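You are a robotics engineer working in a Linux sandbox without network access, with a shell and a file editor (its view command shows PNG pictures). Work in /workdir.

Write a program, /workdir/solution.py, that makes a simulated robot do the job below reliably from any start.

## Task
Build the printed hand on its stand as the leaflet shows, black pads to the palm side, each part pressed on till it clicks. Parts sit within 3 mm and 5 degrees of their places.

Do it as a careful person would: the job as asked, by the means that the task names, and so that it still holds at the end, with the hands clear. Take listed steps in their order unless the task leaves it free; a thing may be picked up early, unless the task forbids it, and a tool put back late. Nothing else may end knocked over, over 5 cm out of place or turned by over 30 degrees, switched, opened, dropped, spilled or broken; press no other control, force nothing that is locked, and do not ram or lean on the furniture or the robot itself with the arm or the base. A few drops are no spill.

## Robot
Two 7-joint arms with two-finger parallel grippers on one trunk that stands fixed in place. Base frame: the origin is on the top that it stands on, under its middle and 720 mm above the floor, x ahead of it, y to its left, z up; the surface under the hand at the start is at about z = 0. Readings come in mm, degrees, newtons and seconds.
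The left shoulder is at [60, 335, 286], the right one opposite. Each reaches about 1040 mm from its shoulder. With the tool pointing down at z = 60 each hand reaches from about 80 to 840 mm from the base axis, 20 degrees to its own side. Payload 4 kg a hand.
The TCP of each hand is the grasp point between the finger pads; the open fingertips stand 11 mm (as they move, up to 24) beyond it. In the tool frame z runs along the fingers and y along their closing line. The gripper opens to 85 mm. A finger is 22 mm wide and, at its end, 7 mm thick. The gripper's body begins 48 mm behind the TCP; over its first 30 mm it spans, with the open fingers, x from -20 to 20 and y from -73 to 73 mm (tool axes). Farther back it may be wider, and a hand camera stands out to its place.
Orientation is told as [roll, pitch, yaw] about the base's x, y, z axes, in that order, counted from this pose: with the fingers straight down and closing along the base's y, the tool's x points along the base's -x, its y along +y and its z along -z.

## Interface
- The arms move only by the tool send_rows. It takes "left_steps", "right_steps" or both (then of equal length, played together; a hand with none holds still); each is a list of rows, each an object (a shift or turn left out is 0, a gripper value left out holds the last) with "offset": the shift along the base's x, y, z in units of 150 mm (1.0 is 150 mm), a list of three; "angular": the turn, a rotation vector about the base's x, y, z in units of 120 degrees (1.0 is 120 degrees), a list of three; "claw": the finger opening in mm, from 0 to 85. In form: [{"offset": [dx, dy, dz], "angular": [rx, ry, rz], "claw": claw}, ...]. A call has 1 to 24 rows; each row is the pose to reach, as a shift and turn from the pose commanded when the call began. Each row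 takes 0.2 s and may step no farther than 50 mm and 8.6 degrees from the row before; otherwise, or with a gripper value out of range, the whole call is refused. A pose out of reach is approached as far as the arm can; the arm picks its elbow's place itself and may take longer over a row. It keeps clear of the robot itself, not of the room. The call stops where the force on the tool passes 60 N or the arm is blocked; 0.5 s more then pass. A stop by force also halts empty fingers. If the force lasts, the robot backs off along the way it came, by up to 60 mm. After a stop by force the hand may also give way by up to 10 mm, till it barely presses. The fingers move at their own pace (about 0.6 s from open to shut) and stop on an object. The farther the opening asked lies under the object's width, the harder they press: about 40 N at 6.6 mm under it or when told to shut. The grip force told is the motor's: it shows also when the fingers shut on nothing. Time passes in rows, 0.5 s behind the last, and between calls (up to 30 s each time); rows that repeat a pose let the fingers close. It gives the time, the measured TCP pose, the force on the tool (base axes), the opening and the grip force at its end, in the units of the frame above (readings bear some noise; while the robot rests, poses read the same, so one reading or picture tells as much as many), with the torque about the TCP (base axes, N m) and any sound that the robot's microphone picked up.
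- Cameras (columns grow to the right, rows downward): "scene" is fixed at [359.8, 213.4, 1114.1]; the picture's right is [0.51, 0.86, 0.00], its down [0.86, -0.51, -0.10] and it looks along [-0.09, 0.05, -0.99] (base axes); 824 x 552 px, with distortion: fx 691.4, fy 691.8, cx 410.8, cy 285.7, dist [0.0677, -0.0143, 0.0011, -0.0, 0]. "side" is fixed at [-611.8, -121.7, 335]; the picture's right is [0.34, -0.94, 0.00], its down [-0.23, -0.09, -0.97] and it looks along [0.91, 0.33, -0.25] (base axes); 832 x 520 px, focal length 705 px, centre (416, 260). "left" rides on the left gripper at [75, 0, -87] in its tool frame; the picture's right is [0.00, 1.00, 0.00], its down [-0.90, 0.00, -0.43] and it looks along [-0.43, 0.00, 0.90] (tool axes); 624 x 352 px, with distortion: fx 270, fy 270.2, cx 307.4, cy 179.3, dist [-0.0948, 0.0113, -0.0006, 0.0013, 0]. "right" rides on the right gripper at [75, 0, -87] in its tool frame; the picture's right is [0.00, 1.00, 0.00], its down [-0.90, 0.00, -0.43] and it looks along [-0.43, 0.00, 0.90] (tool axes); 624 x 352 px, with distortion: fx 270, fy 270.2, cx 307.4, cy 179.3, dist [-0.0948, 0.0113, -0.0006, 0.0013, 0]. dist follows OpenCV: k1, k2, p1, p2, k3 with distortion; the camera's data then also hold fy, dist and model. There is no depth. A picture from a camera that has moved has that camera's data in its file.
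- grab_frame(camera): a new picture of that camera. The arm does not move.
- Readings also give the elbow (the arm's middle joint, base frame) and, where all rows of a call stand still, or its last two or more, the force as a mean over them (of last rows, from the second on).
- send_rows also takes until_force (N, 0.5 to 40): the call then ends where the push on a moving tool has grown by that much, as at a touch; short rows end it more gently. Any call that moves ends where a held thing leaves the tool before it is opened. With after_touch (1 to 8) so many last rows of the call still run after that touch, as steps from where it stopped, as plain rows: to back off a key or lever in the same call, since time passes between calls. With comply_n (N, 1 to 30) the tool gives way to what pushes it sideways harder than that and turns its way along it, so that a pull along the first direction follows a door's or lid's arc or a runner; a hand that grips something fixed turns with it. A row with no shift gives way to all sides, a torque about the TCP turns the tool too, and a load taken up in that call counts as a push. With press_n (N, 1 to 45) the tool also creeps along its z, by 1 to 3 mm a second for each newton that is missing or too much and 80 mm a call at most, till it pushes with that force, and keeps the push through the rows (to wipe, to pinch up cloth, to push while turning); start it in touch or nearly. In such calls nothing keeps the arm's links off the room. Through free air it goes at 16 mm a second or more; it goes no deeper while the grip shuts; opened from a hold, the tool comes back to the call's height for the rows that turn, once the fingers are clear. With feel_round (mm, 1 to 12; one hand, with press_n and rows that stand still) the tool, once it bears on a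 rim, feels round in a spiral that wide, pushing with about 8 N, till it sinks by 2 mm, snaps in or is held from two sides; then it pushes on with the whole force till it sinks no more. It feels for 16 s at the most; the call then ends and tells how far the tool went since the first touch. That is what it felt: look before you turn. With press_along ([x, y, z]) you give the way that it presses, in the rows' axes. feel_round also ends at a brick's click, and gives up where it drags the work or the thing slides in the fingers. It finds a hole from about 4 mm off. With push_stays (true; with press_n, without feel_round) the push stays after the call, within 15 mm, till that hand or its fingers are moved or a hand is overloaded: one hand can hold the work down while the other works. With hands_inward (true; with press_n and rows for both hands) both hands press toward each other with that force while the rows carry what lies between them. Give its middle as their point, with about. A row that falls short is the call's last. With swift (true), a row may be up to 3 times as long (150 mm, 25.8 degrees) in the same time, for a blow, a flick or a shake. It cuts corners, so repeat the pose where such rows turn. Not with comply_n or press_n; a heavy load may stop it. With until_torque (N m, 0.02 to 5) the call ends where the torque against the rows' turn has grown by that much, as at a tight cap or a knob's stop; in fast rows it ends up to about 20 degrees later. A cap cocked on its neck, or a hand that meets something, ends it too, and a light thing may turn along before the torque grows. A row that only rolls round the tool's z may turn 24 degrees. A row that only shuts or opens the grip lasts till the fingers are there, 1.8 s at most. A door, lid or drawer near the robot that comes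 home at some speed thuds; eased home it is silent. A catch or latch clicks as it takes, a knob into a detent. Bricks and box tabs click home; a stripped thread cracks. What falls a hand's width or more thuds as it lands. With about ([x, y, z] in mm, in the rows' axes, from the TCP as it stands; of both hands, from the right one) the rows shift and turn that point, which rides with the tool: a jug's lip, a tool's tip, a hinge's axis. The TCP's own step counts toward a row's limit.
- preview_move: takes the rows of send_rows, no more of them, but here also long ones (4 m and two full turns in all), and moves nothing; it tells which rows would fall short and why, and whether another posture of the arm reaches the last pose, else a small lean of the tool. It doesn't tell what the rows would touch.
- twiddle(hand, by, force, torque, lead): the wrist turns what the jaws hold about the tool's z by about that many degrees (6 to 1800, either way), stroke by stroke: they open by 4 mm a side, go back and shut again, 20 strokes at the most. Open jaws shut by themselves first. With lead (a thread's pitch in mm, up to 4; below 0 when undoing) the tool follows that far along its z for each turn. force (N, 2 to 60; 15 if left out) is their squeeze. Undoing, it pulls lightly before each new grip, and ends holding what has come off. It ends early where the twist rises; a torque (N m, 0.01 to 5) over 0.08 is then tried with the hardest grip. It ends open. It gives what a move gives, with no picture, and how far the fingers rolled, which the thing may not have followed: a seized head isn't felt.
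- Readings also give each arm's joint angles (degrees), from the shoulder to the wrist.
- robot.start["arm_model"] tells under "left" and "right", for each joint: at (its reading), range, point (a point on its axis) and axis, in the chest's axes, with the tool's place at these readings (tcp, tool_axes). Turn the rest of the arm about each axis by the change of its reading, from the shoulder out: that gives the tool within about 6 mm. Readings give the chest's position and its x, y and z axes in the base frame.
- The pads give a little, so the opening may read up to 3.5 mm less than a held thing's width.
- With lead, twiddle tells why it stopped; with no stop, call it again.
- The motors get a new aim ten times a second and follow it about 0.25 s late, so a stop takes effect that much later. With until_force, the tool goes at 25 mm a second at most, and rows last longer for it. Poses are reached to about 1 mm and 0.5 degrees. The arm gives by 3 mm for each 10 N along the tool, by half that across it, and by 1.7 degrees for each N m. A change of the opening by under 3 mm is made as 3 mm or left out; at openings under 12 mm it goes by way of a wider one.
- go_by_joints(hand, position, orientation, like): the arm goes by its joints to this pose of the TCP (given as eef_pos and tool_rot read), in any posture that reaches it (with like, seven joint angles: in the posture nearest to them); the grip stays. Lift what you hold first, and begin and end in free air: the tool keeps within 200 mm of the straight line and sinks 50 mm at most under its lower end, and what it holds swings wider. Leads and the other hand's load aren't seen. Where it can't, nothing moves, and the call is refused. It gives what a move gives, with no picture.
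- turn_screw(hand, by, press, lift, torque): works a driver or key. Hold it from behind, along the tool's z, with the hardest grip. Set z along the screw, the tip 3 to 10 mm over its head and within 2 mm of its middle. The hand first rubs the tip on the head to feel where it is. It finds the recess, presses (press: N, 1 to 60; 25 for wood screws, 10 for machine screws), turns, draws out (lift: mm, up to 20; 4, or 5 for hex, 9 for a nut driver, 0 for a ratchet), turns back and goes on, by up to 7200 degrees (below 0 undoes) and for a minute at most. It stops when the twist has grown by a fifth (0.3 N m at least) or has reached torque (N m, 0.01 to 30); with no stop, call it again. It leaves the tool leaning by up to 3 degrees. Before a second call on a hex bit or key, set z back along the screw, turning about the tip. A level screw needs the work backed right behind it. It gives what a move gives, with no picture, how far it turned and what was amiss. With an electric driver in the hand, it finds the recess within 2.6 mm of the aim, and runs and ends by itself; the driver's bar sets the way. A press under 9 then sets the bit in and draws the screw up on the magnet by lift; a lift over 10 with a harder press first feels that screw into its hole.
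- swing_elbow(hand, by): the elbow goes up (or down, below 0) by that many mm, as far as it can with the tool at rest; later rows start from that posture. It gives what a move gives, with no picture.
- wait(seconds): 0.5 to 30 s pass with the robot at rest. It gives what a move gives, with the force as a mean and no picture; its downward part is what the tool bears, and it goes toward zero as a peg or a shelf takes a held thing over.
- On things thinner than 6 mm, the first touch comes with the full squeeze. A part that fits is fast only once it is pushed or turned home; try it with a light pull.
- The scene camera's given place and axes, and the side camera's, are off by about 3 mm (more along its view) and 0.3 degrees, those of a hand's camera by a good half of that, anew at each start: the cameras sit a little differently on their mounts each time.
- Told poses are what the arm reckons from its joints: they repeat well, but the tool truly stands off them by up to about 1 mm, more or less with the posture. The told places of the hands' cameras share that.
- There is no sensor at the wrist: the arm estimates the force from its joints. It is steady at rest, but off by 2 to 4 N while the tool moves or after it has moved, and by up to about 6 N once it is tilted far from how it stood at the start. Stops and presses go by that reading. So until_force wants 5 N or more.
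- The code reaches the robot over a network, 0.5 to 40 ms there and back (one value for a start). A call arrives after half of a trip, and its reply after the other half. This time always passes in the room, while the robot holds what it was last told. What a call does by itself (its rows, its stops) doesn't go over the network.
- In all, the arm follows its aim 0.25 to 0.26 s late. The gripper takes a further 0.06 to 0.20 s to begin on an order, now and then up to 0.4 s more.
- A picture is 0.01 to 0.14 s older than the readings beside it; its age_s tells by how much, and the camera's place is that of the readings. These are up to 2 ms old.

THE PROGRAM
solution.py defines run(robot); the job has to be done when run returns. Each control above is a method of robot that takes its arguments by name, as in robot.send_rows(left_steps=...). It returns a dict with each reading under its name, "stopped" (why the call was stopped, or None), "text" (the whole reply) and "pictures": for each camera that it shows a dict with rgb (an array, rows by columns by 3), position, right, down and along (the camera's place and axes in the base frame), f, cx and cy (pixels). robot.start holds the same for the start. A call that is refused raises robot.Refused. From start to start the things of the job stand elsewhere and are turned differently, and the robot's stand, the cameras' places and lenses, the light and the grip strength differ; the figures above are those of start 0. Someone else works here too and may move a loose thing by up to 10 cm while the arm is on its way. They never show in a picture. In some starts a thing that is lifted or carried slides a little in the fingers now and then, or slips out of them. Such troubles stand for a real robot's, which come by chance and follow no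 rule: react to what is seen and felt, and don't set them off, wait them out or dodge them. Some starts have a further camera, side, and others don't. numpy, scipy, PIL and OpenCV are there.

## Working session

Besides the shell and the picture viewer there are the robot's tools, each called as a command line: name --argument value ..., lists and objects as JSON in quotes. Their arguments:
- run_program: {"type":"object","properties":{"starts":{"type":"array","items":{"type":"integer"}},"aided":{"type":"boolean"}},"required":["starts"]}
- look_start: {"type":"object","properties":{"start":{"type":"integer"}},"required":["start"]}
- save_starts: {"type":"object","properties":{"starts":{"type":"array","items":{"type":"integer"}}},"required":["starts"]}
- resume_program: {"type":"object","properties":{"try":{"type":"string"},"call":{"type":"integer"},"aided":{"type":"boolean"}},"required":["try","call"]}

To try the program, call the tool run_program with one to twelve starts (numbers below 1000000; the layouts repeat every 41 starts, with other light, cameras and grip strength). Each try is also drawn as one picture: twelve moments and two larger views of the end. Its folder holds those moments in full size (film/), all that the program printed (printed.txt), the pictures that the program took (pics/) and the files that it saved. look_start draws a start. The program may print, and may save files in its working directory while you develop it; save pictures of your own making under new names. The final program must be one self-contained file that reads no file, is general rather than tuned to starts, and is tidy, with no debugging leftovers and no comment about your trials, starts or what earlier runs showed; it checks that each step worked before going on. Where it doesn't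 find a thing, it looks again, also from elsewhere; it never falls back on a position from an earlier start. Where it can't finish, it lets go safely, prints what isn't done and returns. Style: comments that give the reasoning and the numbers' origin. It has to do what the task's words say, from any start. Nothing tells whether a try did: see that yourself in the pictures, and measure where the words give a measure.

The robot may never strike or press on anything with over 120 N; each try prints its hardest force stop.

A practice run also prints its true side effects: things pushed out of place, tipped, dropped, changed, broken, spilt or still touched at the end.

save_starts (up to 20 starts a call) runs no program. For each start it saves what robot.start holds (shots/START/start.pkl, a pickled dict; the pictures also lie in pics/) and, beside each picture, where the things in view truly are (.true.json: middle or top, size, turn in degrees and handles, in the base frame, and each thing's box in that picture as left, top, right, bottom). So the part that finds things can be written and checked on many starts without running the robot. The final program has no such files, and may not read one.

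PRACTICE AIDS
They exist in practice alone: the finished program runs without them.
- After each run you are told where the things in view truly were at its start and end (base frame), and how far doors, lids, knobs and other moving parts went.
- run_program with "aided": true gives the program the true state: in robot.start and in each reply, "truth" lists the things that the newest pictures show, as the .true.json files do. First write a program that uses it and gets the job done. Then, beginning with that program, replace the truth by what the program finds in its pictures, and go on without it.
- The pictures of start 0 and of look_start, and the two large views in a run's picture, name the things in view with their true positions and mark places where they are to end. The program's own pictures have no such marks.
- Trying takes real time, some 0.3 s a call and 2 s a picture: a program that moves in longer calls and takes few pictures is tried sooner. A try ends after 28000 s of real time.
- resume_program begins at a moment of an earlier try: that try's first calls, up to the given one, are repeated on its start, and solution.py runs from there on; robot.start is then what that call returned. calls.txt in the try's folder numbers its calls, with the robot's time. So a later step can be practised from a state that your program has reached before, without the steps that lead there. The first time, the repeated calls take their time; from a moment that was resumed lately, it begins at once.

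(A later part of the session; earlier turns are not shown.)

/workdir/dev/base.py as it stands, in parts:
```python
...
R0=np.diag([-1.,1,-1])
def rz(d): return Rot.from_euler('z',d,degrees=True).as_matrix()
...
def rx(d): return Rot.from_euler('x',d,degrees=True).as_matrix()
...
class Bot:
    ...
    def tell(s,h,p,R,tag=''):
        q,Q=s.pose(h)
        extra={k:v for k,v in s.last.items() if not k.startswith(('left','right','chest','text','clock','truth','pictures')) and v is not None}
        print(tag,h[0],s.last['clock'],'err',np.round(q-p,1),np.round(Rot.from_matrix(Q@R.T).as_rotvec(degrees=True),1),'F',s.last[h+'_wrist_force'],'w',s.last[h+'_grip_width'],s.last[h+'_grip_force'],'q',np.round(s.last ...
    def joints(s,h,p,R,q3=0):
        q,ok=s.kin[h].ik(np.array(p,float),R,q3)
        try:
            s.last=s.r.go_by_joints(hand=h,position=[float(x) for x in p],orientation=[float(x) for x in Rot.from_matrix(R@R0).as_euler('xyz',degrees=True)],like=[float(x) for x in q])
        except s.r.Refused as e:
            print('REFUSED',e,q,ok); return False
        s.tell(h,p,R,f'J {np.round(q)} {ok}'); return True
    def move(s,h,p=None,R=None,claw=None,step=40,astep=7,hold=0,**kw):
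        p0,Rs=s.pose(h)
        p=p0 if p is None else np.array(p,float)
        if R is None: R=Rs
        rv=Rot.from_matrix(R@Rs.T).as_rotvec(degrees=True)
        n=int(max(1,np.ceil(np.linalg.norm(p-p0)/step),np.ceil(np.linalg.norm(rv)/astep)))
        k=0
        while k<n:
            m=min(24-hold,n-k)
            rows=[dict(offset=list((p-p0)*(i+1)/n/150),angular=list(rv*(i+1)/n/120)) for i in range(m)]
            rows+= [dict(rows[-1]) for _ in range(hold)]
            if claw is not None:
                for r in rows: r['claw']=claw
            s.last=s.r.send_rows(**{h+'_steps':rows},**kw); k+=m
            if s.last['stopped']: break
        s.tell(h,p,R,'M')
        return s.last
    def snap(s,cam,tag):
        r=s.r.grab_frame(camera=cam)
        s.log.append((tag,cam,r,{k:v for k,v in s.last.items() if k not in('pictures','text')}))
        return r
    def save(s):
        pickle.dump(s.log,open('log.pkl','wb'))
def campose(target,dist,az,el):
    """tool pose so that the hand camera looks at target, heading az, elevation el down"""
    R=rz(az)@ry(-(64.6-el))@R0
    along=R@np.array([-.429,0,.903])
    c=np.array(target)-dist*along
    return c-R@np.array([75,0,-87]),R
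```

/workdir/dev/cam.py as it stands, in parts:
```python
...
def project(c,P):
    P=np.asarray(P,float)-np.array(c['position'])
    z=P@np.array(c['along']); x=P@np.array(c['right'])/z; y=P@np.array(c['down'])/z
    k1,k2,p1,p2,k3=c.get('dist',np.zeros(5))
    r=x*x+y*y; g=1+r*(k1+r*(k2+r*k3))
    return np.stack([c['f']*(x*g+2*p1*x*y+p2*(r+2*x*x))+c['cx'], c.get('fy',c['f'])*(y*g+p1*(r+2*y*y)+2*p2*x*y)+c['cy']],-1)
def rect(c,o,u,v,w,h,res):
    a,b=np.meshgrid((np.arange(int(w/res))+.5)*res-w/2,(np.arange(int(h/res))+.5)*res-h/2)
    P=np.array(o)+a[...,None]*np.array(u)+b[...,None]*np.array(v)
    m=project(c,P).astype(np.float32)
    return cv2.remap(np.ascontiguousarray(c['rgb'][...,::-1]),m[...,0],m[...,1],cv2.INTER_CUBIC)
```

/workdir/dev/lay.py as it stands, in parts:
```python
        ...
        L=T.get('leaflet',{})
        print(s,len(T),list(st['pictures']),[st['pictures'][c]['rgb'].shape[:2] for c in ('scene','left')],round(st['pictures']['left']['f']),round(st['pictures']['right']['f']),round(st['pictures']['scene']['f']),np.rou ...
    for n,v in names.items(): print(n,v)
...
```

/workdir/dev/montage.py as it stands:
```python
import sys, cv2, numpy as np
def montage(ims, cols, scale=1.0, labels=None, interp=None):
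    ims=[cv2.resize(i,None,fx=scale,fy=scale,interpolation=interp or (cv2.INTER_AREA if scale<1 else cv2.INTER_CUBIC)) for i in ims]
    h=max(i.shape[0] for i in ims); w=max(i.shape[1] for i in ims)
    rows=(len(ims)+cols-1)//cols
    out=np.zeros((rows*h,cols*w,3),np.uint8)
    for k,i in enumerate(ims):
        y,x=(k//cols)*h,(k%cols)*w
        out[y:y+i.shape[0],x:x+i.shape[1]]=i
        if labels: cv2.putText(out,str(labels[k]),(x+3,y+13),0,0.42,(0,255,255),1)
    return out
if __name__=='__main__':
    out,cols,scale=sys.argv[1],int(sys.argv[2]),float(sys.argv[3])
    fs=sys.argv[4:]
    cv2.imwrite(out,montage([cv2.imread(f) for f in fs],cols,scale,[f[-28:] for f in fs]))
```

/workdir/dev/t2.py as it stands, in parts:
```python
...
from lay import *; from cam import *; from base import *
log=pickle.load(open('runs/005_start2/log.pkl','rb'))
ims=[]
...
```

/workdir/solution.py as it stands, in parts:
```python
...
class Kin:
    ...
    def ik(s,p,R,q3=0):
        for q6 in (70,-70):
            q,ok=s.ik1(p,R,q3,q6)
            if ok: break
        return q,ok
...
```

```bash
cd /workdir && sed -i "s/if s.last\['stopped'\]: break/if s.last['stopped']:\n                assert kw, s.last['stopped']\n                break/; s/print('REFUSED',e,q,ok); return False/print('REFUSED',e,q,ok); s.save(); raise/" dev/base.py && cat dev/base.py - > solution.py <<'E'
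def run(robot):
    b=Bot(robot)
    T={t['name']:t for t in robot.start['truth']}
    def truth(n):
        T.update({t['name']:t for t in robot.grab_frame(camera='scene')['truth']}); return T[n]
    h='left'
    H=np.array([280,330,200.])
    b.move('right',[300,-150,360])
    b.joints('right',*campose(H,330,80,0))
    S=np.array([260,560,0.])
    for n,zg,d in [('white palm',96,190),('short green link',40,75),('green fingertip',35,75)]:
        t=truth(n); p=np.array(t['centre'])*[1,1,0]; R=rz(t['yaw'])@R0
        if n=='white palm': p=p-rz(t['yaw'])@[10,0,0]
        b.joints(h,p+[0,0,230],R)
        b.move(h,p+[0,0,zg+50],R,claw=45); b.snap(h,n)
        b.move(h,p+[0,0,zg],R,step=15); b.snap(h,n)
        b.move(h,claw=0,hold=2); b.snap(h,n)
        b.move(h,p+[0,0,250],R)
        b.joints(h,H+[0,0,zg+70],rz(170)@R0)
        b.move('right',*campose(H,190,80,0))
        if n=='white palm':
            b.move(h,H+[0,0,zg-70],rz(170)@R0); b.snap('right',n+' front')
            b.move(h,H+[0,0,zg-30],rz(170)@R0); b.snap('right',n+' front')
            b.move(h,H+[0,0,zg-70],rz(80)@R0); b.snap('right',n+' side')
            b.move(h,H+[0,0,zg-70],rz(10)@R0); b.snap('right',n+' back')
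            b.move(h,H+[0,0,zg],rz(170)@R0)
            Q=rx(-30)@rz(170)@R0
            b.move(h,H+[0,-10,25]-Q[:,2]*zg,Q); b.snap('right',n+' below')
        else:
            Q=rx(-60)@rz(170)@R0
            b.move(h,H+[0,-10,25]-Q[:,2]*zg,Q)
            b.move(h,H+[-10,-60,0]-Q[:,2]*zg,Q); b.snap('right',n+' below')
        b.move(h,H+[0,40,zg+70],rz(170)@R0)
        b.move('right',*campose(H,330,80,0))
        if n!='white palm': p=S; R=rz(220)@R0
        b.joints(h,p+[0,0,zg+130],R)
        for k in range(2):
            b.move(h,p+[0,0,zg+10],R)
            b.move(h,p+[0,0,zg-3],R,step=5,until_force=6)
            b.move(h,claw=85,hold=2)
            b.move(h,p+[0,0,zg+130],R)
            if n=='white palm': break
            for el in (40,10):
                b.move(h,*campose(p+[0,0,22],200,130,el))
                b.move(h,*campose(p+[0,0,22+(el>20)*30],80 if el>20 else 70,130,el)); b.snap(h,n+' low')
            b.move(h,*campose(p+[0,0,22],200,130,el))
            b.move(h,p+[0,0,zg+130],R)
            b.move(h,p+[0,0,zg],R,step=15); b.move(h,claw=0,hold=2)
            b.move(h,p+[0,0,zg+10],R); R=rz(130)@R0
        if n!='white palm':
            p=p+[100,80 if 'link' in n else 20,0]
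            b.move(h,p+[0,0,zg+10],R); b.move(h,p+[0,0,zg+1],R); b.move(h,claw=45,hold=2); b.move(h,p+[0,0,zg+130],R)
    b.save()
    print('.'*2500)
E
```

```text
(no output)
```

run_program --starts '[6]' --aided true

```text
start 6: the program crashed; ended at 1 s after 2 calls; force stops 0; side effects: none; picture: runs/008_start6/film.png
truly, at the start (base frame, mm): white palm middle [175.0, 375.0, 47.0], turned -58.0 degrees; long yellow link middle [303.0, -303.0, 21.0], turned -16.0 degrees; long green link middle [292.0, 250.0, 25.0], turned 29.0 degrees; long blue link middle [274.0, -122.0, 26.0], turned -158.0 degrees; long orange link middle [153.0, -440.0, 24.0], turned 35.0 degrees; red thumb link middle [235.0, -76.0, 22.0], turned 162.0 degrees; short yellow link middle [409.0, -9.0, 16.0], turned -170.0 degrees; short green link middle [293.0, 182.0, 18.0], turned -65.0 degrees; short blue link middle [432.0, -297.0, 19.0], turned -177.0 degrees; short orange link middle [217.0, -290.0, 18.0], turned 31.0 degrees; red thumb tip middle [261.0, -362.0, 15.0], turned -52.0 degrees; yellow fingertip middle [222.0, -147.0, 12.0], turned -100.0 degrees; green fingertip middle [403.0, 181.0, 13.0], turned 28.0 degrees; blue fingertip middle [374.0, 255.0, 13.0], turned -69.0 degrees; orange fingertip middle [386.0, 67.0, 13.0], turned 49.0 degrees; leaflet middle [549.0, 51.0, 133.0], turned -90.0 degrees
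truly, at the end (base frame, mm): white palm middle [175.0, 375.0, 47.0], turned -58.0 degrees; long yellow link middle [303.0, -303.0, 21.0], turned -16.0 degrees; long green link middle [292.0, 250.0, 25.0], turned 29.0 degrees; long blue link middle [274.0, -122.0, 26.0], turned -158.0 degrees; long orange link middle [153.0, -440.0, 24.0], turned 35.0 degrees; red thumb link middle [235.0, -76.0, 22.0], turned 162.0 degrees; short yellow link middle [409.0, -9.0, 16.0], turned -170.0 degrees; short green link middle [293.0, 182.0, 18.0], turned -65.0 degrees; short blue link middle [432.0, -297.0, 19.0], turned -177.0 degrees; short orange link middle [217.0, -290.0, 18.0], turned 31.0 degrees; red thumb tip middle [261.0, -362.0, 15.0], turned -52.0 degrees; yellow fingertip middle [222.0, -147.0, 12.0], turned -100.0 degrees; green fingertip middle [403.0, 181.0, 13.0], turned 28.0 degrees; blue fingertip middle [374.0, 255.0, 13.0], turned -69.0 degrees; orange fingertip middle [386.0, 67.0, 13.0], turned 49.0 degrees; leaflet middle [549.0, 51.0, 133.0], turned -90.0 degrees
M r 1.3 err [0.  0.2 0.1] [ 0.1 -0.  -0. ] F [1.0, 2.5, -1.0] w 85.3 0.0 q [ 22.  -1. -14.  98.  -0.  83. 144.] 
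REFUSED it found no way there; nothing moved [ 51.31  22.95   0.   147.65  31.36 -56.46 174.6 ] False
Traceback (most recent call last):
  File "solution.py", line 98, in run
    b.joints('right',*campose(H,330,80,0))
    ~~~~~~~~^^^^^^^^^^^^^^^^^^^^^^^^^^^^^^
  File "solution.py", line 55, in joints
    s.last=s.r.go_by_joints(hand=h,position=[float(x) for x in p],orientation=[float(x) for x in Rot.from_matrix(R@R0).as_euler('xyz',degrees=True)],like=[float(x) for x in q])
           ~~~~~~~~~~~~~~~~^^^^^^^^^^^^^^^^^^^^^^^^^^^^^^^^^^^^^^^^^^^^^^^^^^^^^^^^^^^^^^^^^^^^^^^^^^^^^^^^^^^^^^^^^^^^^^^^^^^^^^^^^^^^^^^^^^^^^^^^^^^^^^^^^^^^^^^^^^^^^^^^^^^^^
Refused: it found no way there; nothing moved
```

```bash
cd /workdir && sed -i "s/H=np.array(\[280,330,200.\])/H=np.array([300,470,290.])/; s/campose(H,330,80,0)/campose(H,260,80,0)/; s/b.joints(h,H+\[0,0,zg+70\]/b.joints(h,H+[0,0,zg+10]/; s/H+\[0,40,zg+70\]/H+[0,40,zg+10]/; s/S=np.array(\[260,560,0.\])/S=np.array([200,620,0.])/" solution.py && cat > dev/dry.py <<'E'
import sys; sys.path.insert(0,'dev'); sys.path.insert(0,'.')
from lay import *
import solution as S
s=int(sys.argv[1]); st=pickle.load(open(f'shots/{s}/start.pkl','rb')); st['truth']=list(truth(s).values())
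print({t['name']:t['centre'][:2] for t in st['truth']})
class R:
    start=st
    def grab_frame(s,camera): return st
def mv(b,h,p=None,R=None,**k):
    if R is None: return
    q,ok=b.kin[h].ik(np.array(p,float),R)
    if not ok: print(h,np.round(p),np.round(q))
S.Bot.move=mv; S.Bot.joints=mv; S.Bot.snap=lambda *a:0; S.Bot.save=lambda a:0; S.print=lambda *a:0
S.run(R())
E
python3 dev/dry.py 35
```

```text
{'white palm': [105.0, 183.0], 'long yellow link': [246.0, -21.0], 'long green link': [166.0, 402.0], 'long blue link': [331.0, 39.0], 'long orange link': [173.0, -290.0], 'red thumb link': [161.0, 316.0], 'short yellow link': [205.0, 443.0], 'short green link': [206.0, -14.0], 'short blue link': [336.0, 158.0], 'short orange link': [333.0, -298.0], 'red thumb tip': [205.0, -372.0], 'yellow fingertip': [233.0, -139.0], 'green fingertip': [205.0, -77.0], 'blue fingertip': [334.0, 209.0], 'orange fingertip': [111.0, 80.0], 'leaflet': [495.0, 107.0]}
left [ 95. 180. 146.] [ 76.  -5.   0. 148.   0.  37.  86.]
left [ 95. 180.  96.] [ 76.   7.   0. 154.   0.  19.  86.]
left [ 95. 180. 106.] [ 76.   4.   0. 153.   0.  23.  86.]
left [ 95. 180.  93.] [ 76.   8.   0. 154.   0.  17.  86.]
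```

```bash
cd /workdir && for s in 30 29 40 18; do echo $s; python3 dev/dry.py $s | cut -c1-700; done
```

```text
30
{'white palm': [237.0, 353.0], 'long yellow link': [288.0, 73.0], 'long green link': [283.0, 25.0], 'long blue link': [203.0, -286.0], 'long orange link': [171.0, -383.0], 'red thumb link': [96.0, -16.0], 'short yellow link': [328.0, 44.0], 'short green link': [105.0, -88.0], 'short blue link': [243.0, -5.0], 'short orange link': [84.0, -179.0], 'red thumb tip': [298.0, -177.0], 'yellow fingertip': [256.0, -366.0], 'green fingertip': [240.0, 36.0], 'blue fingertip': [177.0, -8.0], 'orange fingertip': [155.0, -213.0], 'leaflet': [516.0, -83.0]}
left [242. 361.  96.] [-10.  10.   0. 149.  -0.  21. -48.]
left [242. 361. 106.] [-10.   8.   0. 148.  -0.  24. -48.]
left [242. 361.  93.] [-10.  11.   0. 150.  -0.  19. -48.]
29
{'white palm': [296.0, 324.0], 'long yellow link': [187.0, -53.0], 'long green link': [1.0, 269.0], 'long blue link': [237.0, -56.0], 'long orange link': [305.0, 54.0], 'red thumb link': [173.0, 297.0], 'short yellow link': [86.0, 64.0], 'short green link': [241.0, 233.0], 'short blue link': [257.0, -354.0], 'short orange link': [257.0, -153.0], 'red thumb tip': [196.0, -159.0], 'yellow fingertip': [14.0, -194.0], 'green fingertip': [351.0, 177.0], 'blue fingertip': [181.0, 379.0], 'orange fingertip': [293.0, 431.0], 'leaflet': [485.0, 87.0]}
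left [241. 233.  90.] [ 28.  14.   0. 147.   0.  20. 142.]
left [241. 233.  40.] [ 28.  26.   0. 150.  -0.   4. 142.]
left [351. 177. 230.] [  28.    8.    0.  113.    0.   59. -178.]
left [351. 177.  85.] [  28.   25.    0.  126.    0.   29. -178.]
left [351. 177.  35.] [  28.   32.    0.  128.    0.   19. -178.]
left [351. 177. 250.] [  28.    7.    0.  111.    0.   63. -178.]
40
{'white palm': [369.0, 345.0], 'long yellow link': [185.0, 123.0], 'long green link': [282.0, 210.0], 'long blue link': [64.0, -167.0], 'long orange link': [253.0, -172.0], 'red thumb link': [259.0, 148.0], 'short yellow link': [298.0, 377.0], 'short green link': [254.0, -52.0], 'short blue link': [178.0, 84.0], 'short orange link': [179.0, 44.0], 'red thumb tip': [279.0, -225.0], 'yellow fingertip': [369.0, -391.0], 'green fingertip': [356.0, -173.0], 'blue fingertip': [175.0, 355.0], 'orange fingertip': [235.0, 205.0], 'leaflet': [548.0, 143.0]}
18
{'white palm': [212.0, 613.0], 'long yellow link': [397.0, -152.0], 'long green link': [242.0, 475.0], 'long blue link': [185.0, -210.0], 'long orange link': [281.0, 58.0], 'red thumb link': [64.0, 505.0], 'short yellow link': [234.0, 714.0], 'short green link': [203.0, -25.0], 'short blue link': [181.0, 158.0], 'short orange link': [193.0, 18.0], 'red thumb tip': [234.0, -183.0], 'yellow fingertip': [145.0, -10.0], 'green fingertip': [239.0, 370.0], 'blue fingertip': [340.0, 367.0], 'orange fingertip': [111.0, 232.0], 'leaflet': [514.0, 282.0]}
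left [239. 370.  85.] [-13.  13.   0. 151.  -0.  17.  15.]
left [239. 370.  35.] [-13.  28.   0. 155.   0.  -2.  15.]
```

```bash
cd /workdir && sed -i "s/('short green link',40,75),('green fingertip',35,75)/('long green link',53,75)/" solution.py && python3 dev/dry.py 40 | tail -n +2
```

```text
(no output)
```

run_program --starts '[40]' --aided true

```text
start 40: the program crashed; ended at 7 s after 4 calls; force stops 0; side effects: none; picture: runs/009_start40/film.png
truly, at the start (base frame, mm): white palm middle [369.0, 345.0, 47.0], turned 124.0 degrees; long yellow link middle [185.0, 123.0, 21.0], turned -115.0 degrees; long green link middle [282.0, 210.0, 25.0], turned 66.0 degrees; long blue link middle [64.0, -167.0, 26.0], turned 99.0 degrees; long orange link middle [253.0, -172.0, 24.0], turned 142.0 degrees; red thumb link middle [259.0, 148.0, 22.0], turned -132.0 degrees; short yellow link middle [298.0, 377.0, 16.0], turned -180.0 degrees; short green link middle [254.0, -52.0, 18.0], turned 72.0 degrees; short blue link middle [178.0, 84.0, 19.0], turned 83.0 degrees; short orange link middle [179.0, 44.0, 18.0], turned -81.0 degrees; red thumb tip middle [279.0, -225.0, 15.0], turned -85.0 degrees; yellow fingertip middle [369.0, -391.0, 12.0], turned 57.0 degrees; green fingertip middle [356.0, -173.0, 13.0], turned 81.0 degrees; blue fingertip middle [175.0, 355.0, 13.0], turned 30.0 degrees; orange fingertip middle [235.0, 205.0, 13.0], turned 18.0 degrees; leaflet middle [548.0, 143.0, 133.0], turned -94.0 degrees
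truly, at the end (base frame, mm): white palm middle [369.0, 345.0, 47.0], turned 124.0 degrees; long yellow link middle [185.0, 123.0, 21.0], turned -115.0 degrees; long green link middle [282.0, 210.0, 25.0], turned 66.0 degrees; long blue link middle [64.0, -167.0, 26.0], turned 99.0 degrees; long orange link middle [253.0, -172.0, 24.0], turned 142.0 degrees; red thumb link middle [259.0, 148.0, 22.0], turned -132.0 degrees; short yellow link middle [298.0, 377.0, 16.0], turned -180.0 degrees; short green link middle [254.0, -52.0, 18.0], turned 72.0 degrees; short blue link middle [178.0, 84.0, 19.0], turned 83.0 degrees; short orange link middle [179.0, 44.0, 18.0], turned -81.0 degrees; red thumb tip middle [279.0, -225.0, 15.0], turned -85.0 degrees; yellow fingertip middle [369.0, -391.0, 12.0], turned 57.0 degrees; green fingertip middle [356.0, -173.0, 13.0], turned 81.0 degrees; blue fingertip middle [175.0, 355.0, 13.0], turned 30.0 degrees; orange fingertip middle [235.0, 205.0, 13.0], turned 18.0 degrees; leaflet middle [548.0, 143.0, 133.0], turned -94.0 degrees
M r 1.4 err [-0.2 -0.1 -0.4] [ 0.2 -0.2  0. ] F [0.8, -1.0, 0.3] w 85.2 0.1 q [ 28.  -2.  -8.  98.  -0.  83. 144.] 
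J [ 66.  25.   0. 107.  38. -21. 150.] True r 7.3 err [-0.4  0.1 -0.1] [ 0.   0.1 -0.1] F [-0.1, 0.2, -0.8] w 85.2 0.1 q [ 67.  25.   1. 107.  38. -21. 149.] 
REFUSED it found no way there; nothing moved [ -1.46   6.39   0.   115.18  -0.    58.44  57.47] True
Traceback (most recent call last):
  File "solution.py", line 103, in run
    b.joints(h,p+[0,0,230],R)
    ~~~~~~~~^^^^^^^^^^^^^^^^^
  File "solution.py", line 55, in joints
    s.last=s.r.go_by_joints(hand=h,position=[float(x) for x in p],orientation=[float(x) for x in Rot.from_matrix(R@R0).as_euler('xyz',degrees=True)],like=[float(x) for x in q])
           ~~~~~~~~~~~~~~~~^^^^^^^^^^^^^^^^^^^^^^^^^^^^^^^^^^^^^^^^^^^^^^^^^^^^^^^^^^^^^^^^^^^^^^^^^^^^^^^^^^^^^^^^^^^^^^^^^^^^^^^^^^^^^^^^^^^^^^^^^^^^^^^^^^^^^^^^^^^^^^^^^^^^^
Refused: it found no way there; nothing moved
```

```bash
cd /workdir && python3 - <<'E'
s=open('solution.py').read()
s=s.replace("b.joints('right',*campose(H,260,80,0))","b.joints('right',*campose([330,130,420],130,80,15))").replace("b.move('right',*campose(H,260,80,0))","b.move('right',*campose([330,130,420],130,80,15))")
open('solution.py','w').write(s)
E
python3 dev/dry.py 40 | tail -n +2
```

```text
(no output)
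```

run_program --starts '[40]' --aided true

```text
start 40: the program ran to its end; ended at 141 s after 82 calls; force stops 0; side effects: none; picture: runs/010_start40/film.png
truly, at the start (base frame, mm): white palm middle [369.0, 345.0, 47.0], turned 124.0 degrees; long yellow link middle [185.0, 123.0, 21.0], turned -115.0 degrees; long green link middle [282.0, 210.0, 25.0], turned 66.0 degrees; long blue link middle [64.0, -167.0, 26.0], turned 99.0 degrees; long orange link middle [253.0, -172.0, 24.0], turned 142.0 degrees; red thumb link middle [259.0, 148.0, 22.0], turned -132.0 degrees; short yellow link middle [298.0, 377.0, 16.0], turned -180.0 degrees; short green link middle [254.0, -52.0, 18.0], turned 72.0 degrees; short blue link middle [178.0, 84.0, 19.0], turned 83.0 degrees; short orange link middle [179.0, 44.0, 18.0], turned -81.0 degrees; red thumb tip middle [279.0, -225.0, 15.0], turned -85.0 degrees; yellow fingertip middle [369.0, -391.0, 12.0], turned 57.0 degrees; green fingertip middle [356.0, -173.0, 13.0], turned 81.0 degrees; blue fingertip middle [175.0, 355.0, 13.0], turned 30.0 degrees; orange fingertip middle [235.0, 205.0, 13.0], turned 18.0 degrees; leaflet middle [548.0, 143.0, 133.0], turned -94.0 degrees
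truly, at the end (base frame, mm): white palm middle [370.0, 345.0, 47.0], turned 124.0 degrees; long yellow link middle [185.0, 123.0, 21.0], turned -115.0 degrees; long green link middle [300.0, 699.0, 25.0], turned 130.0 degrees; long blue link middle [64.0, -167.0, 26.0], turned 99.0 degrees; long orange link middle [253.0, -172.0, 24.0], turned 142.0 degrees; red thumb link middle [259.0, 148.0, 22.0], turned -132.0 degrees; short yellow link middle [298.0, 377.0, 16.0], turned -180.0 degrees; short green link middle [254.0, -52.0, 18.0], turned 72.0 degrees; short blue link middle [178.0, 84.0, 19.0], turned 83.0 degrees; short orange link middle [179.0, 44.0, 18.0], turned -81.0 degrees; red thumb tip middle [279.0, -225.0, 15.0], turned -85.0 degrees; yellow fingertip middle [369.0, -391.0, 12.0], turned 57.0 degrees; green fingertip middle [356.0, -173.0, 13.0], turned 81.0 degrees; blue fingertip middle [175.0, 355.0, 13.0], turned 30.0 degrees; orange fingertip middle [235.0, 205.0, 13.0], turned 18.0 degrees; leaflet middle [548.0, 143.0, 133.0], turned -94.0 degrees
.......................................................................................................................................................................................................................................................................................................................................................................................................................................................................................................................................................................................................................................................................................................................................................................................................................................................................................................................................................................................................................................................................................................................................................................................................................................................................................................................................................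............................................................................................................................................................................................................................................................................................................................................................................................................................................................................................................................................................................................................................................................................................................................................................................................................................................................................................................................................................................................................................................................................................................................................................................................................................................
```

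```bash
cd /workdir && cat > dev/t5.py <<'E'
import sys; sys.path.insert(0,'dev')
from lay import *; from cam import *; from base import *
log=pickle.load(open('runs/010_start40/log.pkl','rb'))
def grid(im,w,h,res,step,z0):
    for a in range(-200,200,step):
        x=int((a+w/2)/res); cv2.line(im,(x,0),(x,8),(0,0,255)); cv2.putText(im,str(a),(x-8,20),0,.35,(0,0,255))
        for b in range(-200,200,step):
            y=int((h/2-(b-z0))/res); cv2.circle(im,(x,y),1,(255,0,255),-1)
        y=int((h/2-(a-z0))/res); cv2.line(im,(0,y),(8,y),(0,0,255)); cv2.putText(im,str(a),(9,y+4),0,.35,(0,0,255))
    return im
A=[];B=[]
for tag,cam,r,l in log:
    c=r['pictures'][cam]
    p=np.array(l['left_eef_pos']); R=Rot.from_euler('xyz',l['left_tool_rot'],degrees=True).as_matrix()
    if cam=='right':
        zg=96 if 'palm' in tag else 53
        o=p-R[:,2]*zg; X,Y,Z=R.T
        side=np.sign((c['position']-o)@Y)
        if 'below' in tag:
            w=80 if 'palm' in tag else 40
            A.append(grid(rect(c,o,X,-Y,w,w*.8,w/620),w,w*.8,w/620,5,0))
        elif 'side' in tag: A.append(grid(rect(c,o+50*Z-X*46,Y,-Z,155,124,.25),155,124,.25,10,50))
        else: A.append(grid(rect(c,o+50*Z+13*side*Y,X,-Z,155,124,.25),155,124,.25,10,50))
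    elif 'low' in tag:
        t=np.array([200,620,25.]); u=rz(40)@[1,0,0]
        B.append(grid(rect(c,t,u,[0,0,-1],38.75,62,.125),38.75,62,.125,5,25))
A+= [np.hstack(B[:2]),np.hstack(B[2:])]
cv2.imwrite('v/m.png',montage(A,3,1))
E
python3 dev/t5.py
```

```text
(no output)
```

View /workdir/v/m.png

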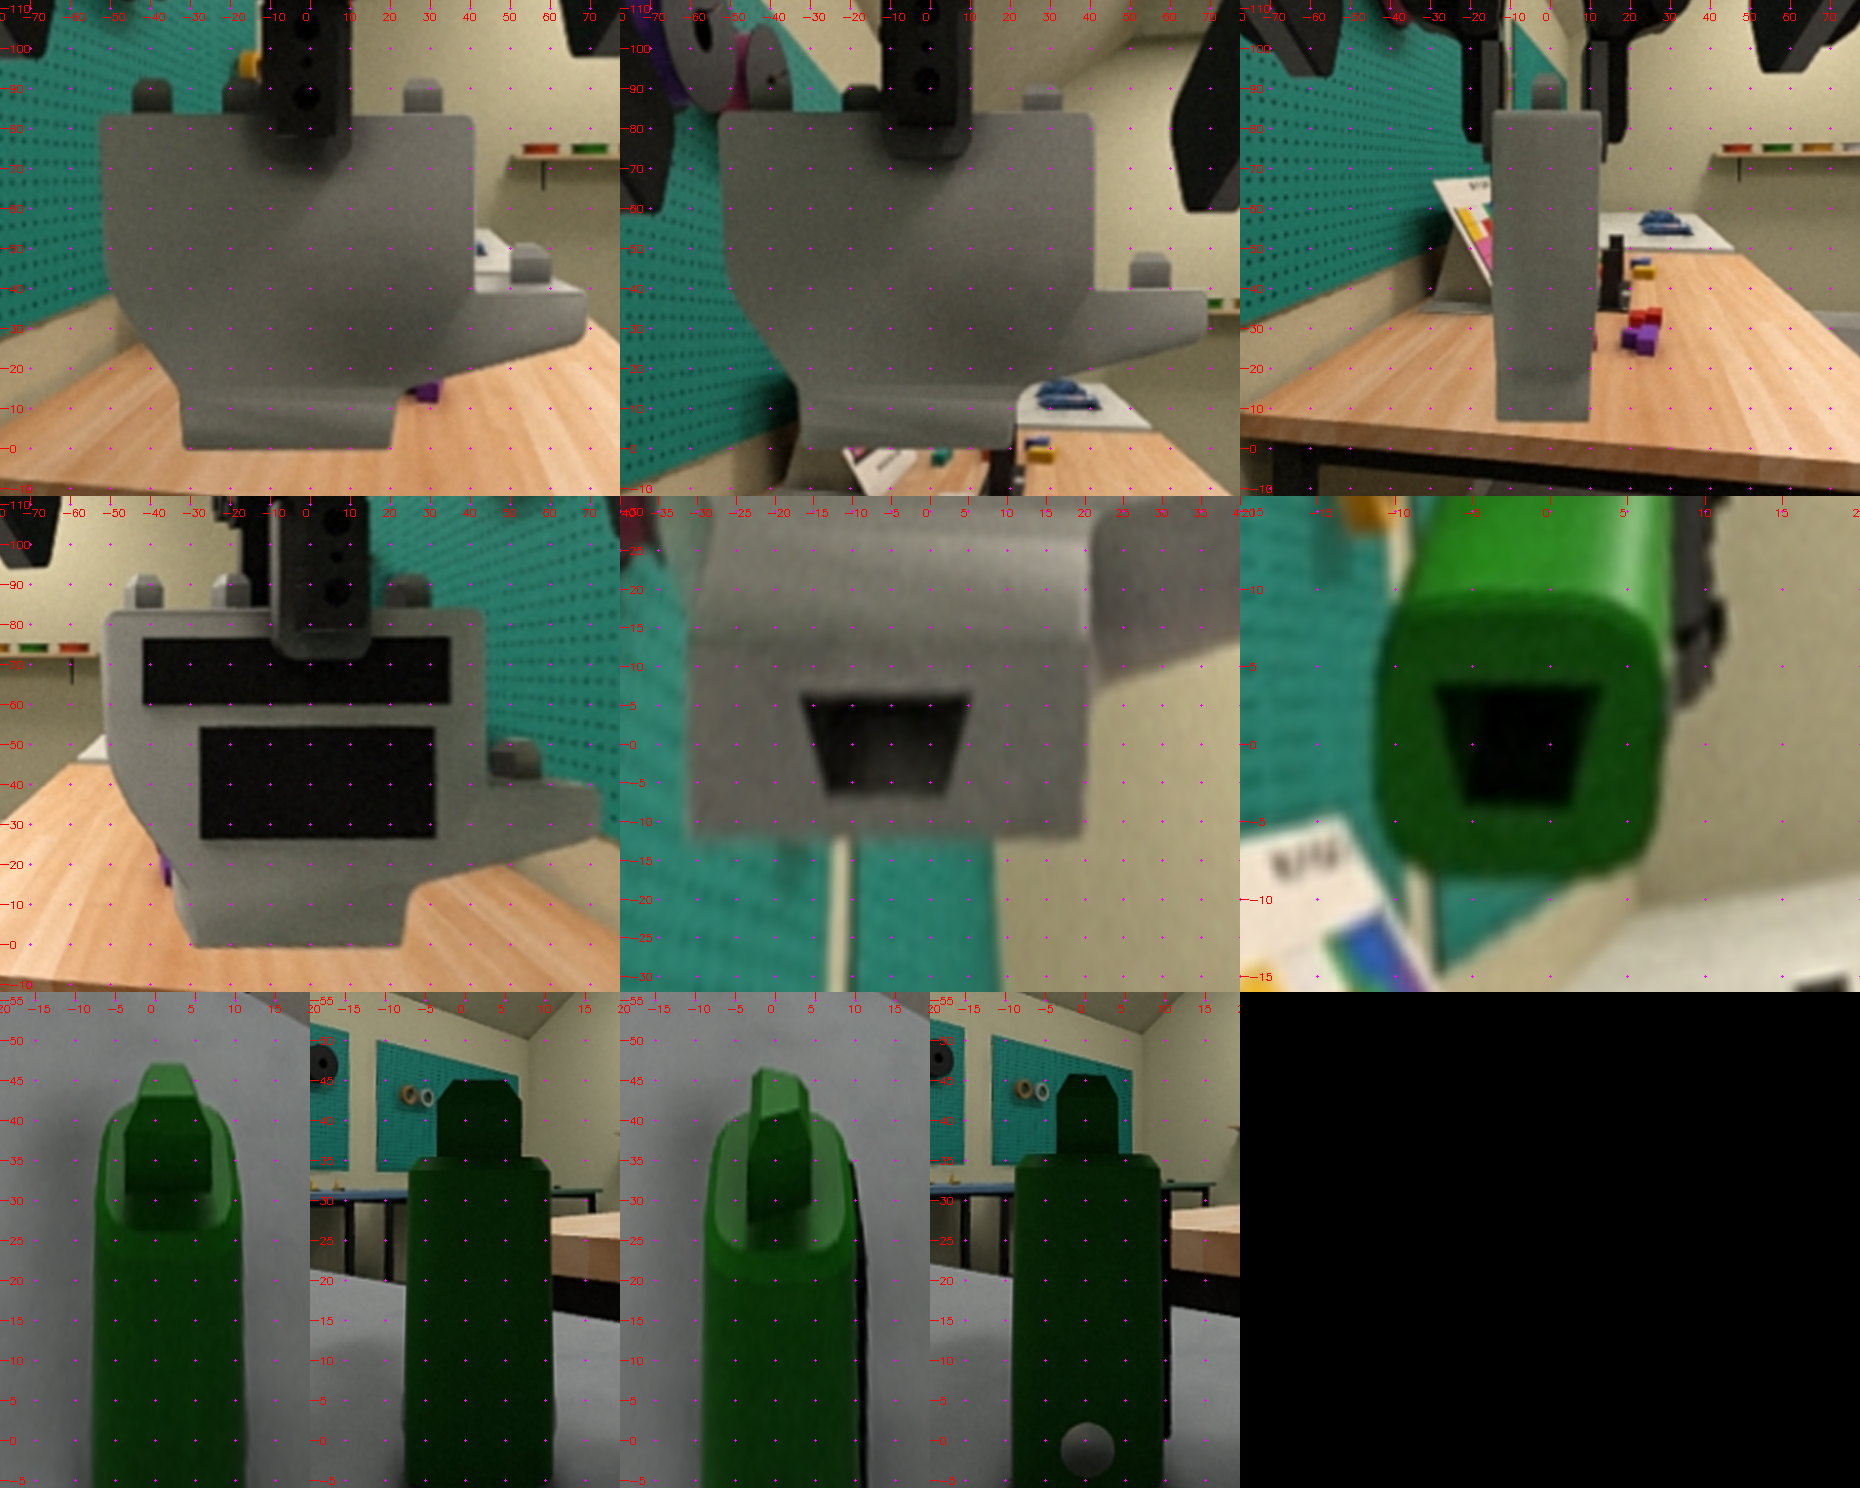

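```bash
cd /workdir && cat > dev/t6.py <<'E'
import sys; sys.path.insert(0,'dev')
from lay import *; from cam import *; from base import *
from scipy.optimize import least_squares
log=pickle.load(open('runs/005_start2/log.pkl','rb'))
C=[r['pictures'][cam] for tag,cam,r in log if tag=='stand']
def grid(im,w,h,res,step,z0):
    for a in range(-200,200,step):
        x=int((a+w/2)/res); cv2.putText(im,str(a),(x-8,20),0,.35,(0,0,255))
        for b in range(-200,200,step):
            y=int((h/2-(b-z0))/res); cv2.circle(im,(x,y),1,(255,0,255),-1)
        y=int((h/2-(a-z0))/res); cv2.putText(im,str(a),(9,y+4),0,.35,(0,0,255))
    return im
obs=[]
for c in C:
    im=rect(c,[272,-140,6],[1,0,0],[0,1,0],200,200,.5).mean(2).astype(np.float32)
    d=cv2.GaussianBlur(im,(0,0),5)-cv2.medianBlur(im.astype(np.uint8),35)
    o=[]
    for sx,sy in[(1,1),(1,-1),(-1,-1),(-1,1)]:
        x,y=200+sx*70,200+sy*110
        w=d[y-20:y+20,x-20:x+20]; j,i=np.unravel_index(w.argmin(),w.shape)
        P=np.array([272+(x-20+i+.5)/2-100,-140+(y-20+j+.5)/2-100,6]); o.append(project(c,P)); print(P[:2],end=' ')
    print(); obs.append(o)
def f(v): return np.concatenate([(project(c,np.c_[v[:8].reshape(4,2),np.full(4,v[8])])-o).ravel() for c,o in zip(C,obs)])
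r=least_squares(f,np.r_[np.tile([272,-140],4),6.]); print(r.x,r.fun.std())
o=np.r_[r.x[:8].reshape(4,2).mean(0),0]
ims=[]
for k,z in [(0,6),(3,6),(4,6)]: ims.append(grid(rect(C[k],o+[0,0,z],[0,-1,0],[-1,0,0],150,110,.25),150,110,.25,10,0))
for k,z in [(0,24),(3,24),(4,24)]: ims.append(grid(np.clip(rect(C[k],o+[0,0,z],[0,-1,0],[-1,0,0],75,55,.125)*2.5,0,255).astype(np.uint8),75,55,.125,5,0))
cv2.imwrite('v/m.png',montage(ims,3,1))
E
python3 dev/t6.py
```

```text
[301.75 -94.75] [ 303.25 -204.75] [ 232.75 -204.75] [232.75 -94.75] 
[303.25 -94.75] [ 304.25 -204.75] [ 234.25 -204.75] [233.75 -94.75] 
[302.25 -94.75] [ 302.75 -204.75] [ 233.25 -204.75] [232.75 -94.75] 
[302.25 -94.75] [ 303.25 -204.75] [ 233.25 -204.75] [232.75 -94.25] 
[300.75 -93.75] [ 301.25 -203.75] [ 231.75 -203.25] [231.25 -94.25] 
[ 301.11  -95.03  301.89 -203.96  232.76 -203.91  232.44  -95.04    8.06] 0.6418503331892699
```

View /workdir/v/m.png

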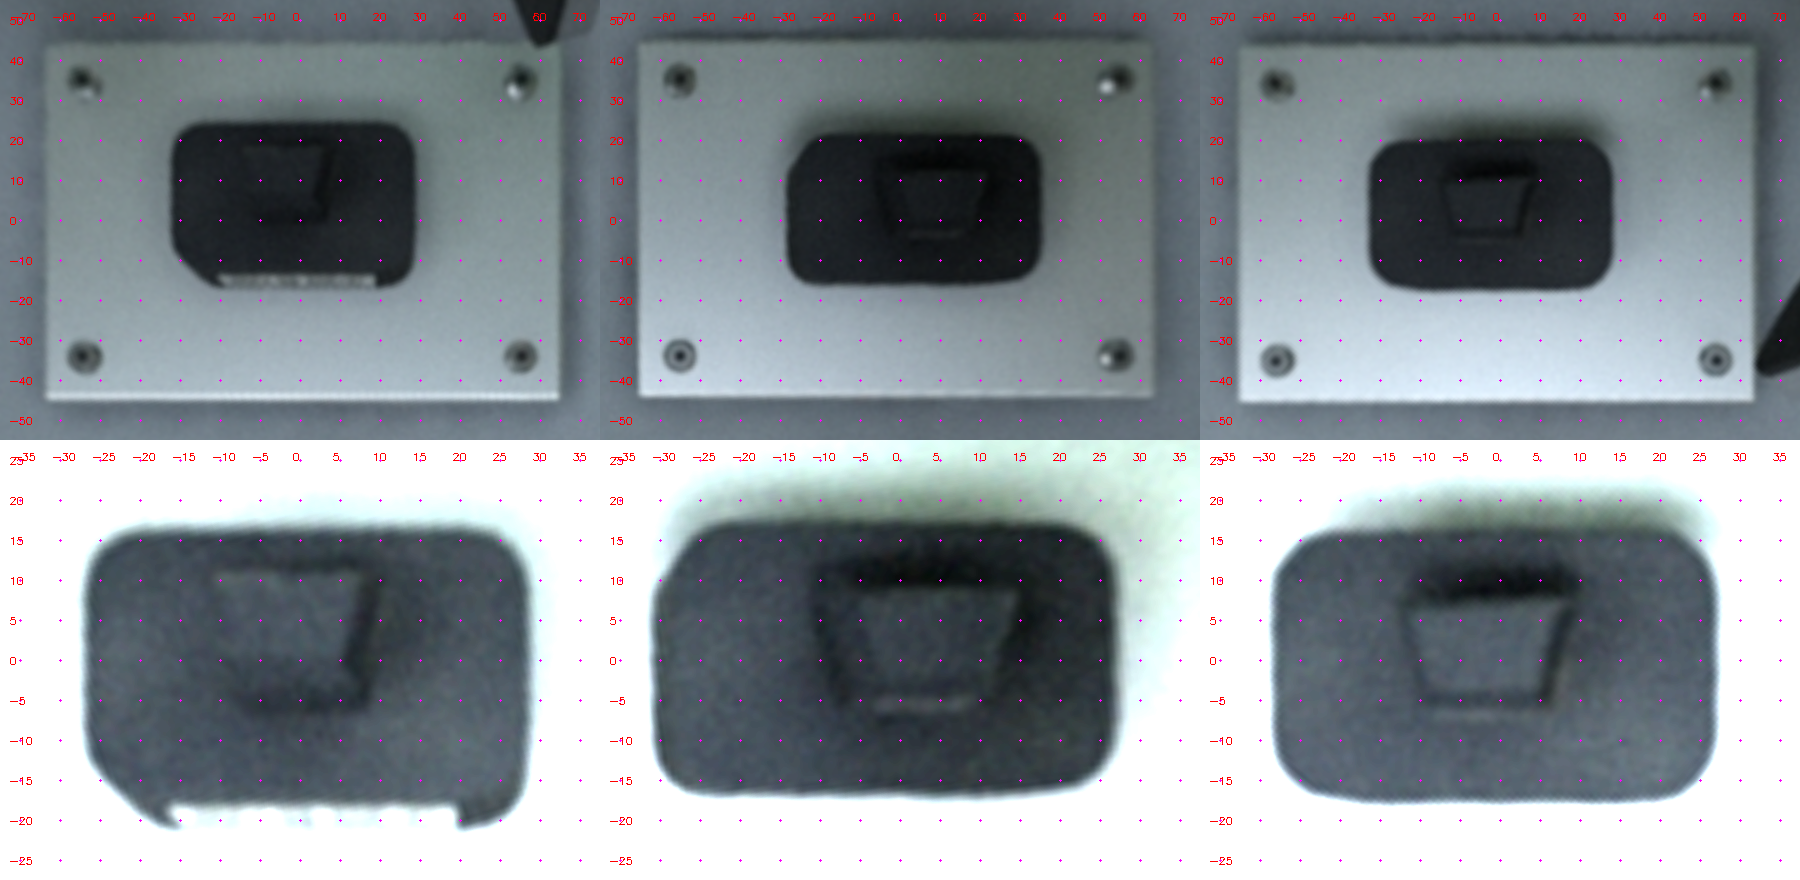

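```bash
cd /workdir && sed -i "s/if not k.startswith(('left','right','chest','text','clock','truth','pictures'))/if not k.startswith(('left_','right_','chest','text','clock','truth','pictures','stopped in','left joints','right joints'))/" dev/base.py && cat dev/base.py - > solution.py <<'E'
import sys
def run(robot):
    sys.stdout=open('out.txt','w',buffering=1)
    b=Bot(robot)
    T={t['name']:t for t in robot.start['truth']}
    def truth(n,cam='scene'):
        T.update({t['name']:t for t in b.snap(cam,n)['truth']}); return T[n]
    h='left'
    b.move('right',[300,-400,330]); b.joints('right',[150,-650,330],rz(100)@R0)
    S=np.array([267.3,-149.5,0]); X=np.array([0,-1.,0])
    plan=[('white palm',86,0,26,None),('red thumb link',42,62,66,None),('red thumb tip',28,62,100,5),
      ('long orange link',44,36,110,None),('long blue link',48,12,110,5),('long green link',45,-12,110,5),('long yellow link',38,-36,110,5)]
    for n,zg,x,z,feel in plan:
        t=truth(n); p=np.array(t['centre'])*[1,1,0]; R=rz(t['yaw'])@R0
        print('====',n)
        if n=='white palm': p=p-rz(t['yaw'])@[14,0,0]
        b.joints(h,p+[0,0,230],R)
        b.move(h,p+[0,0,zg+50],R,claw=40); t=truth(n,h)
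        p=np.array(t['centre'])*[1,1,0]; R=rz(t['yaw']+(8 if 'long' in n else 0))@R0
        if n=='white palm': p=p-rz(t['yaw'])@[14,0,0]
        b.move(h,p+[0,0,zg+50],R)
        b.move(h,p+[0,0,zg],R,step=15); print(truth(n,h))
        b.move(h,claw=0,hold=2); print(truth(n,h))
        b.move(h,p+[0,0,250],R)
        R=rz(-90)@R0; G=S+X*x+[0,0,z+zg]
        b.joints(h,np.r_[G[:2],250],R)
        b.move(h,G+[0,0,20],R); print(truth(n,h))
        b.move(h,G,R,step=5,until_force=6)
        b.tell(h,G,R,'touch')
        kw=dict(feel_round=feel) if feel else {}
        r=b.move(h,hold=12,press_n=28,**kw)
        b.tell(h,G,R,'pressed'); print(truth(n,h))
        b.move(h,claw=40,hold=2)
        b.move(h,G+[0,0,60],R); print(truth(n,h))
        b.move(h,np.r_[G[:2],250],R)
    b.save()
E
```

```text
(no output)
```

run_program --starts '[2]' --aided true

```text
start 2: the program crashed; ended at 136 s after 64 calls; force stops 0; side effects: none; picture: runs/011_start2/film.png
truly, at the start (base frame, mm): white palm middle [270.0, 217.0, 47.0], turned -49.0 degrees; long yellow link middle [286.0, -294.0, 21.0], turned -159.0 degrees; long green link middle [362.0, -278.0, 25.0], turned -5.0 degrees; long blue link middle [383.0, -382.0, 26.0], turned 121.0 degrees; long orange link middle [113.0, -246.0, 24.0], turned -27.0 degrees; red thumb link middle [181.0, 77.0, 22.0], turned 83.0 degrees; short yellow link middle [383.0, -147.0, 16.0], turned 97.0 degrees; short green link middle [505.0, -485.0, 18.0], turned -143.0 degrees; short blue link middle [346.0, -321.0, 19.0], turned -158.0 degrees; short orange link middle [183.0, -154.0, 18.0], turned -96.0 degrees; red thumb tip middle [395.0, -232.0, 15.0], turned 44.0 degrees; yellow fingertip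 middle [141.0, -289.0, 12.0], turned -51.0 degrees; green fingertip middle [359.0, 129.0, 13.0], turned 39.0 degrees; blue fingertip middle [397.0, -13.0, 13.0], turned 144.0 degrees; orange fingertip middle [264.0, 318.0, 13.0], turned -6.0 degrees; leaflet middle [568.0, -155.0, 133.0], turned -83.0 degrees
truly, at the end (base frame, mm): white palm middle [267.0, -164.0, 73.0], turned -90.0 degrees; long yellow link middle [286.0, -294.0, 21.0], turned -159.0 degrees; long green link middle [362.0, -278.0, 25.0], turned -5.0 degrees; long blue link middle [383.0, -382.0, 26.0], turned 121.0 degrees; long orange link middle [113.0, -246.0, 24.0], turned -27.0 degrees; red thumb link middle [267.0, -214.0, 88.0], turned -90.0 degrees; short yellow link middle [383.0, -147.0, 16.0], turned 97.0 degrees; short green link middle [505.0, -485.0, 18.0], turned -143.0 degrees; short blue link middle [346.0, -321.0, 19.0], turned -158.0 degrees; short orange link middle [183.0, -154.0, 18.0], turned -96.0 degrees; red thumb tip middle [267.0, -213.0, 116.0], turned -89.0 degrees; yellow fingertip middle [141.0, -289.0, 12.0], turned -51.0 degrees; green fingertip middle [359.0, 129.0, 13.0], turned 39.0 degrees; blue fingertip middle [397.0, -13.0, 13.0], turned 144.0 degrees; orange fingertip middle [264.0, 318.0, 13.0], turned -6.0 degrees; leaflet middle [568.0, -155.0, 133.0], turned -83.0 degrees
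Traceback (most recent call last):
  File "solution.py", line 106, in run
    b.joints(h,p+[0,0,230],R)
    ~~~~~~~~^^^^^^^^^^^^^^^^^
  File "solution.py", line 55, in joints
    s.last=s.r.go_by_joints(hand=h,position=[float(x) for x in p],orientation=[float(x) for x in Rot.from_matrix(R@R0).as_euler('xyz',degrees=True)],like=[float(x) for x in q])
           ~~~~~~~~~~~~~~~~^^^^^^^^^^^^^^^^^^^^^^^^^^^^^^^^^^^^^^^^^^^^^^^^^^^^^^^^^^^^^^^^^^^^^^^^^^^^^^^^^^^^^^^^^^^^^^^^^^^^^^^^^^^^^^^^^^^^^^^^^^^^^^^^^^^^^^^^^^^^^^^^^^^^^
Refused: it found no way there; nothing moved
```

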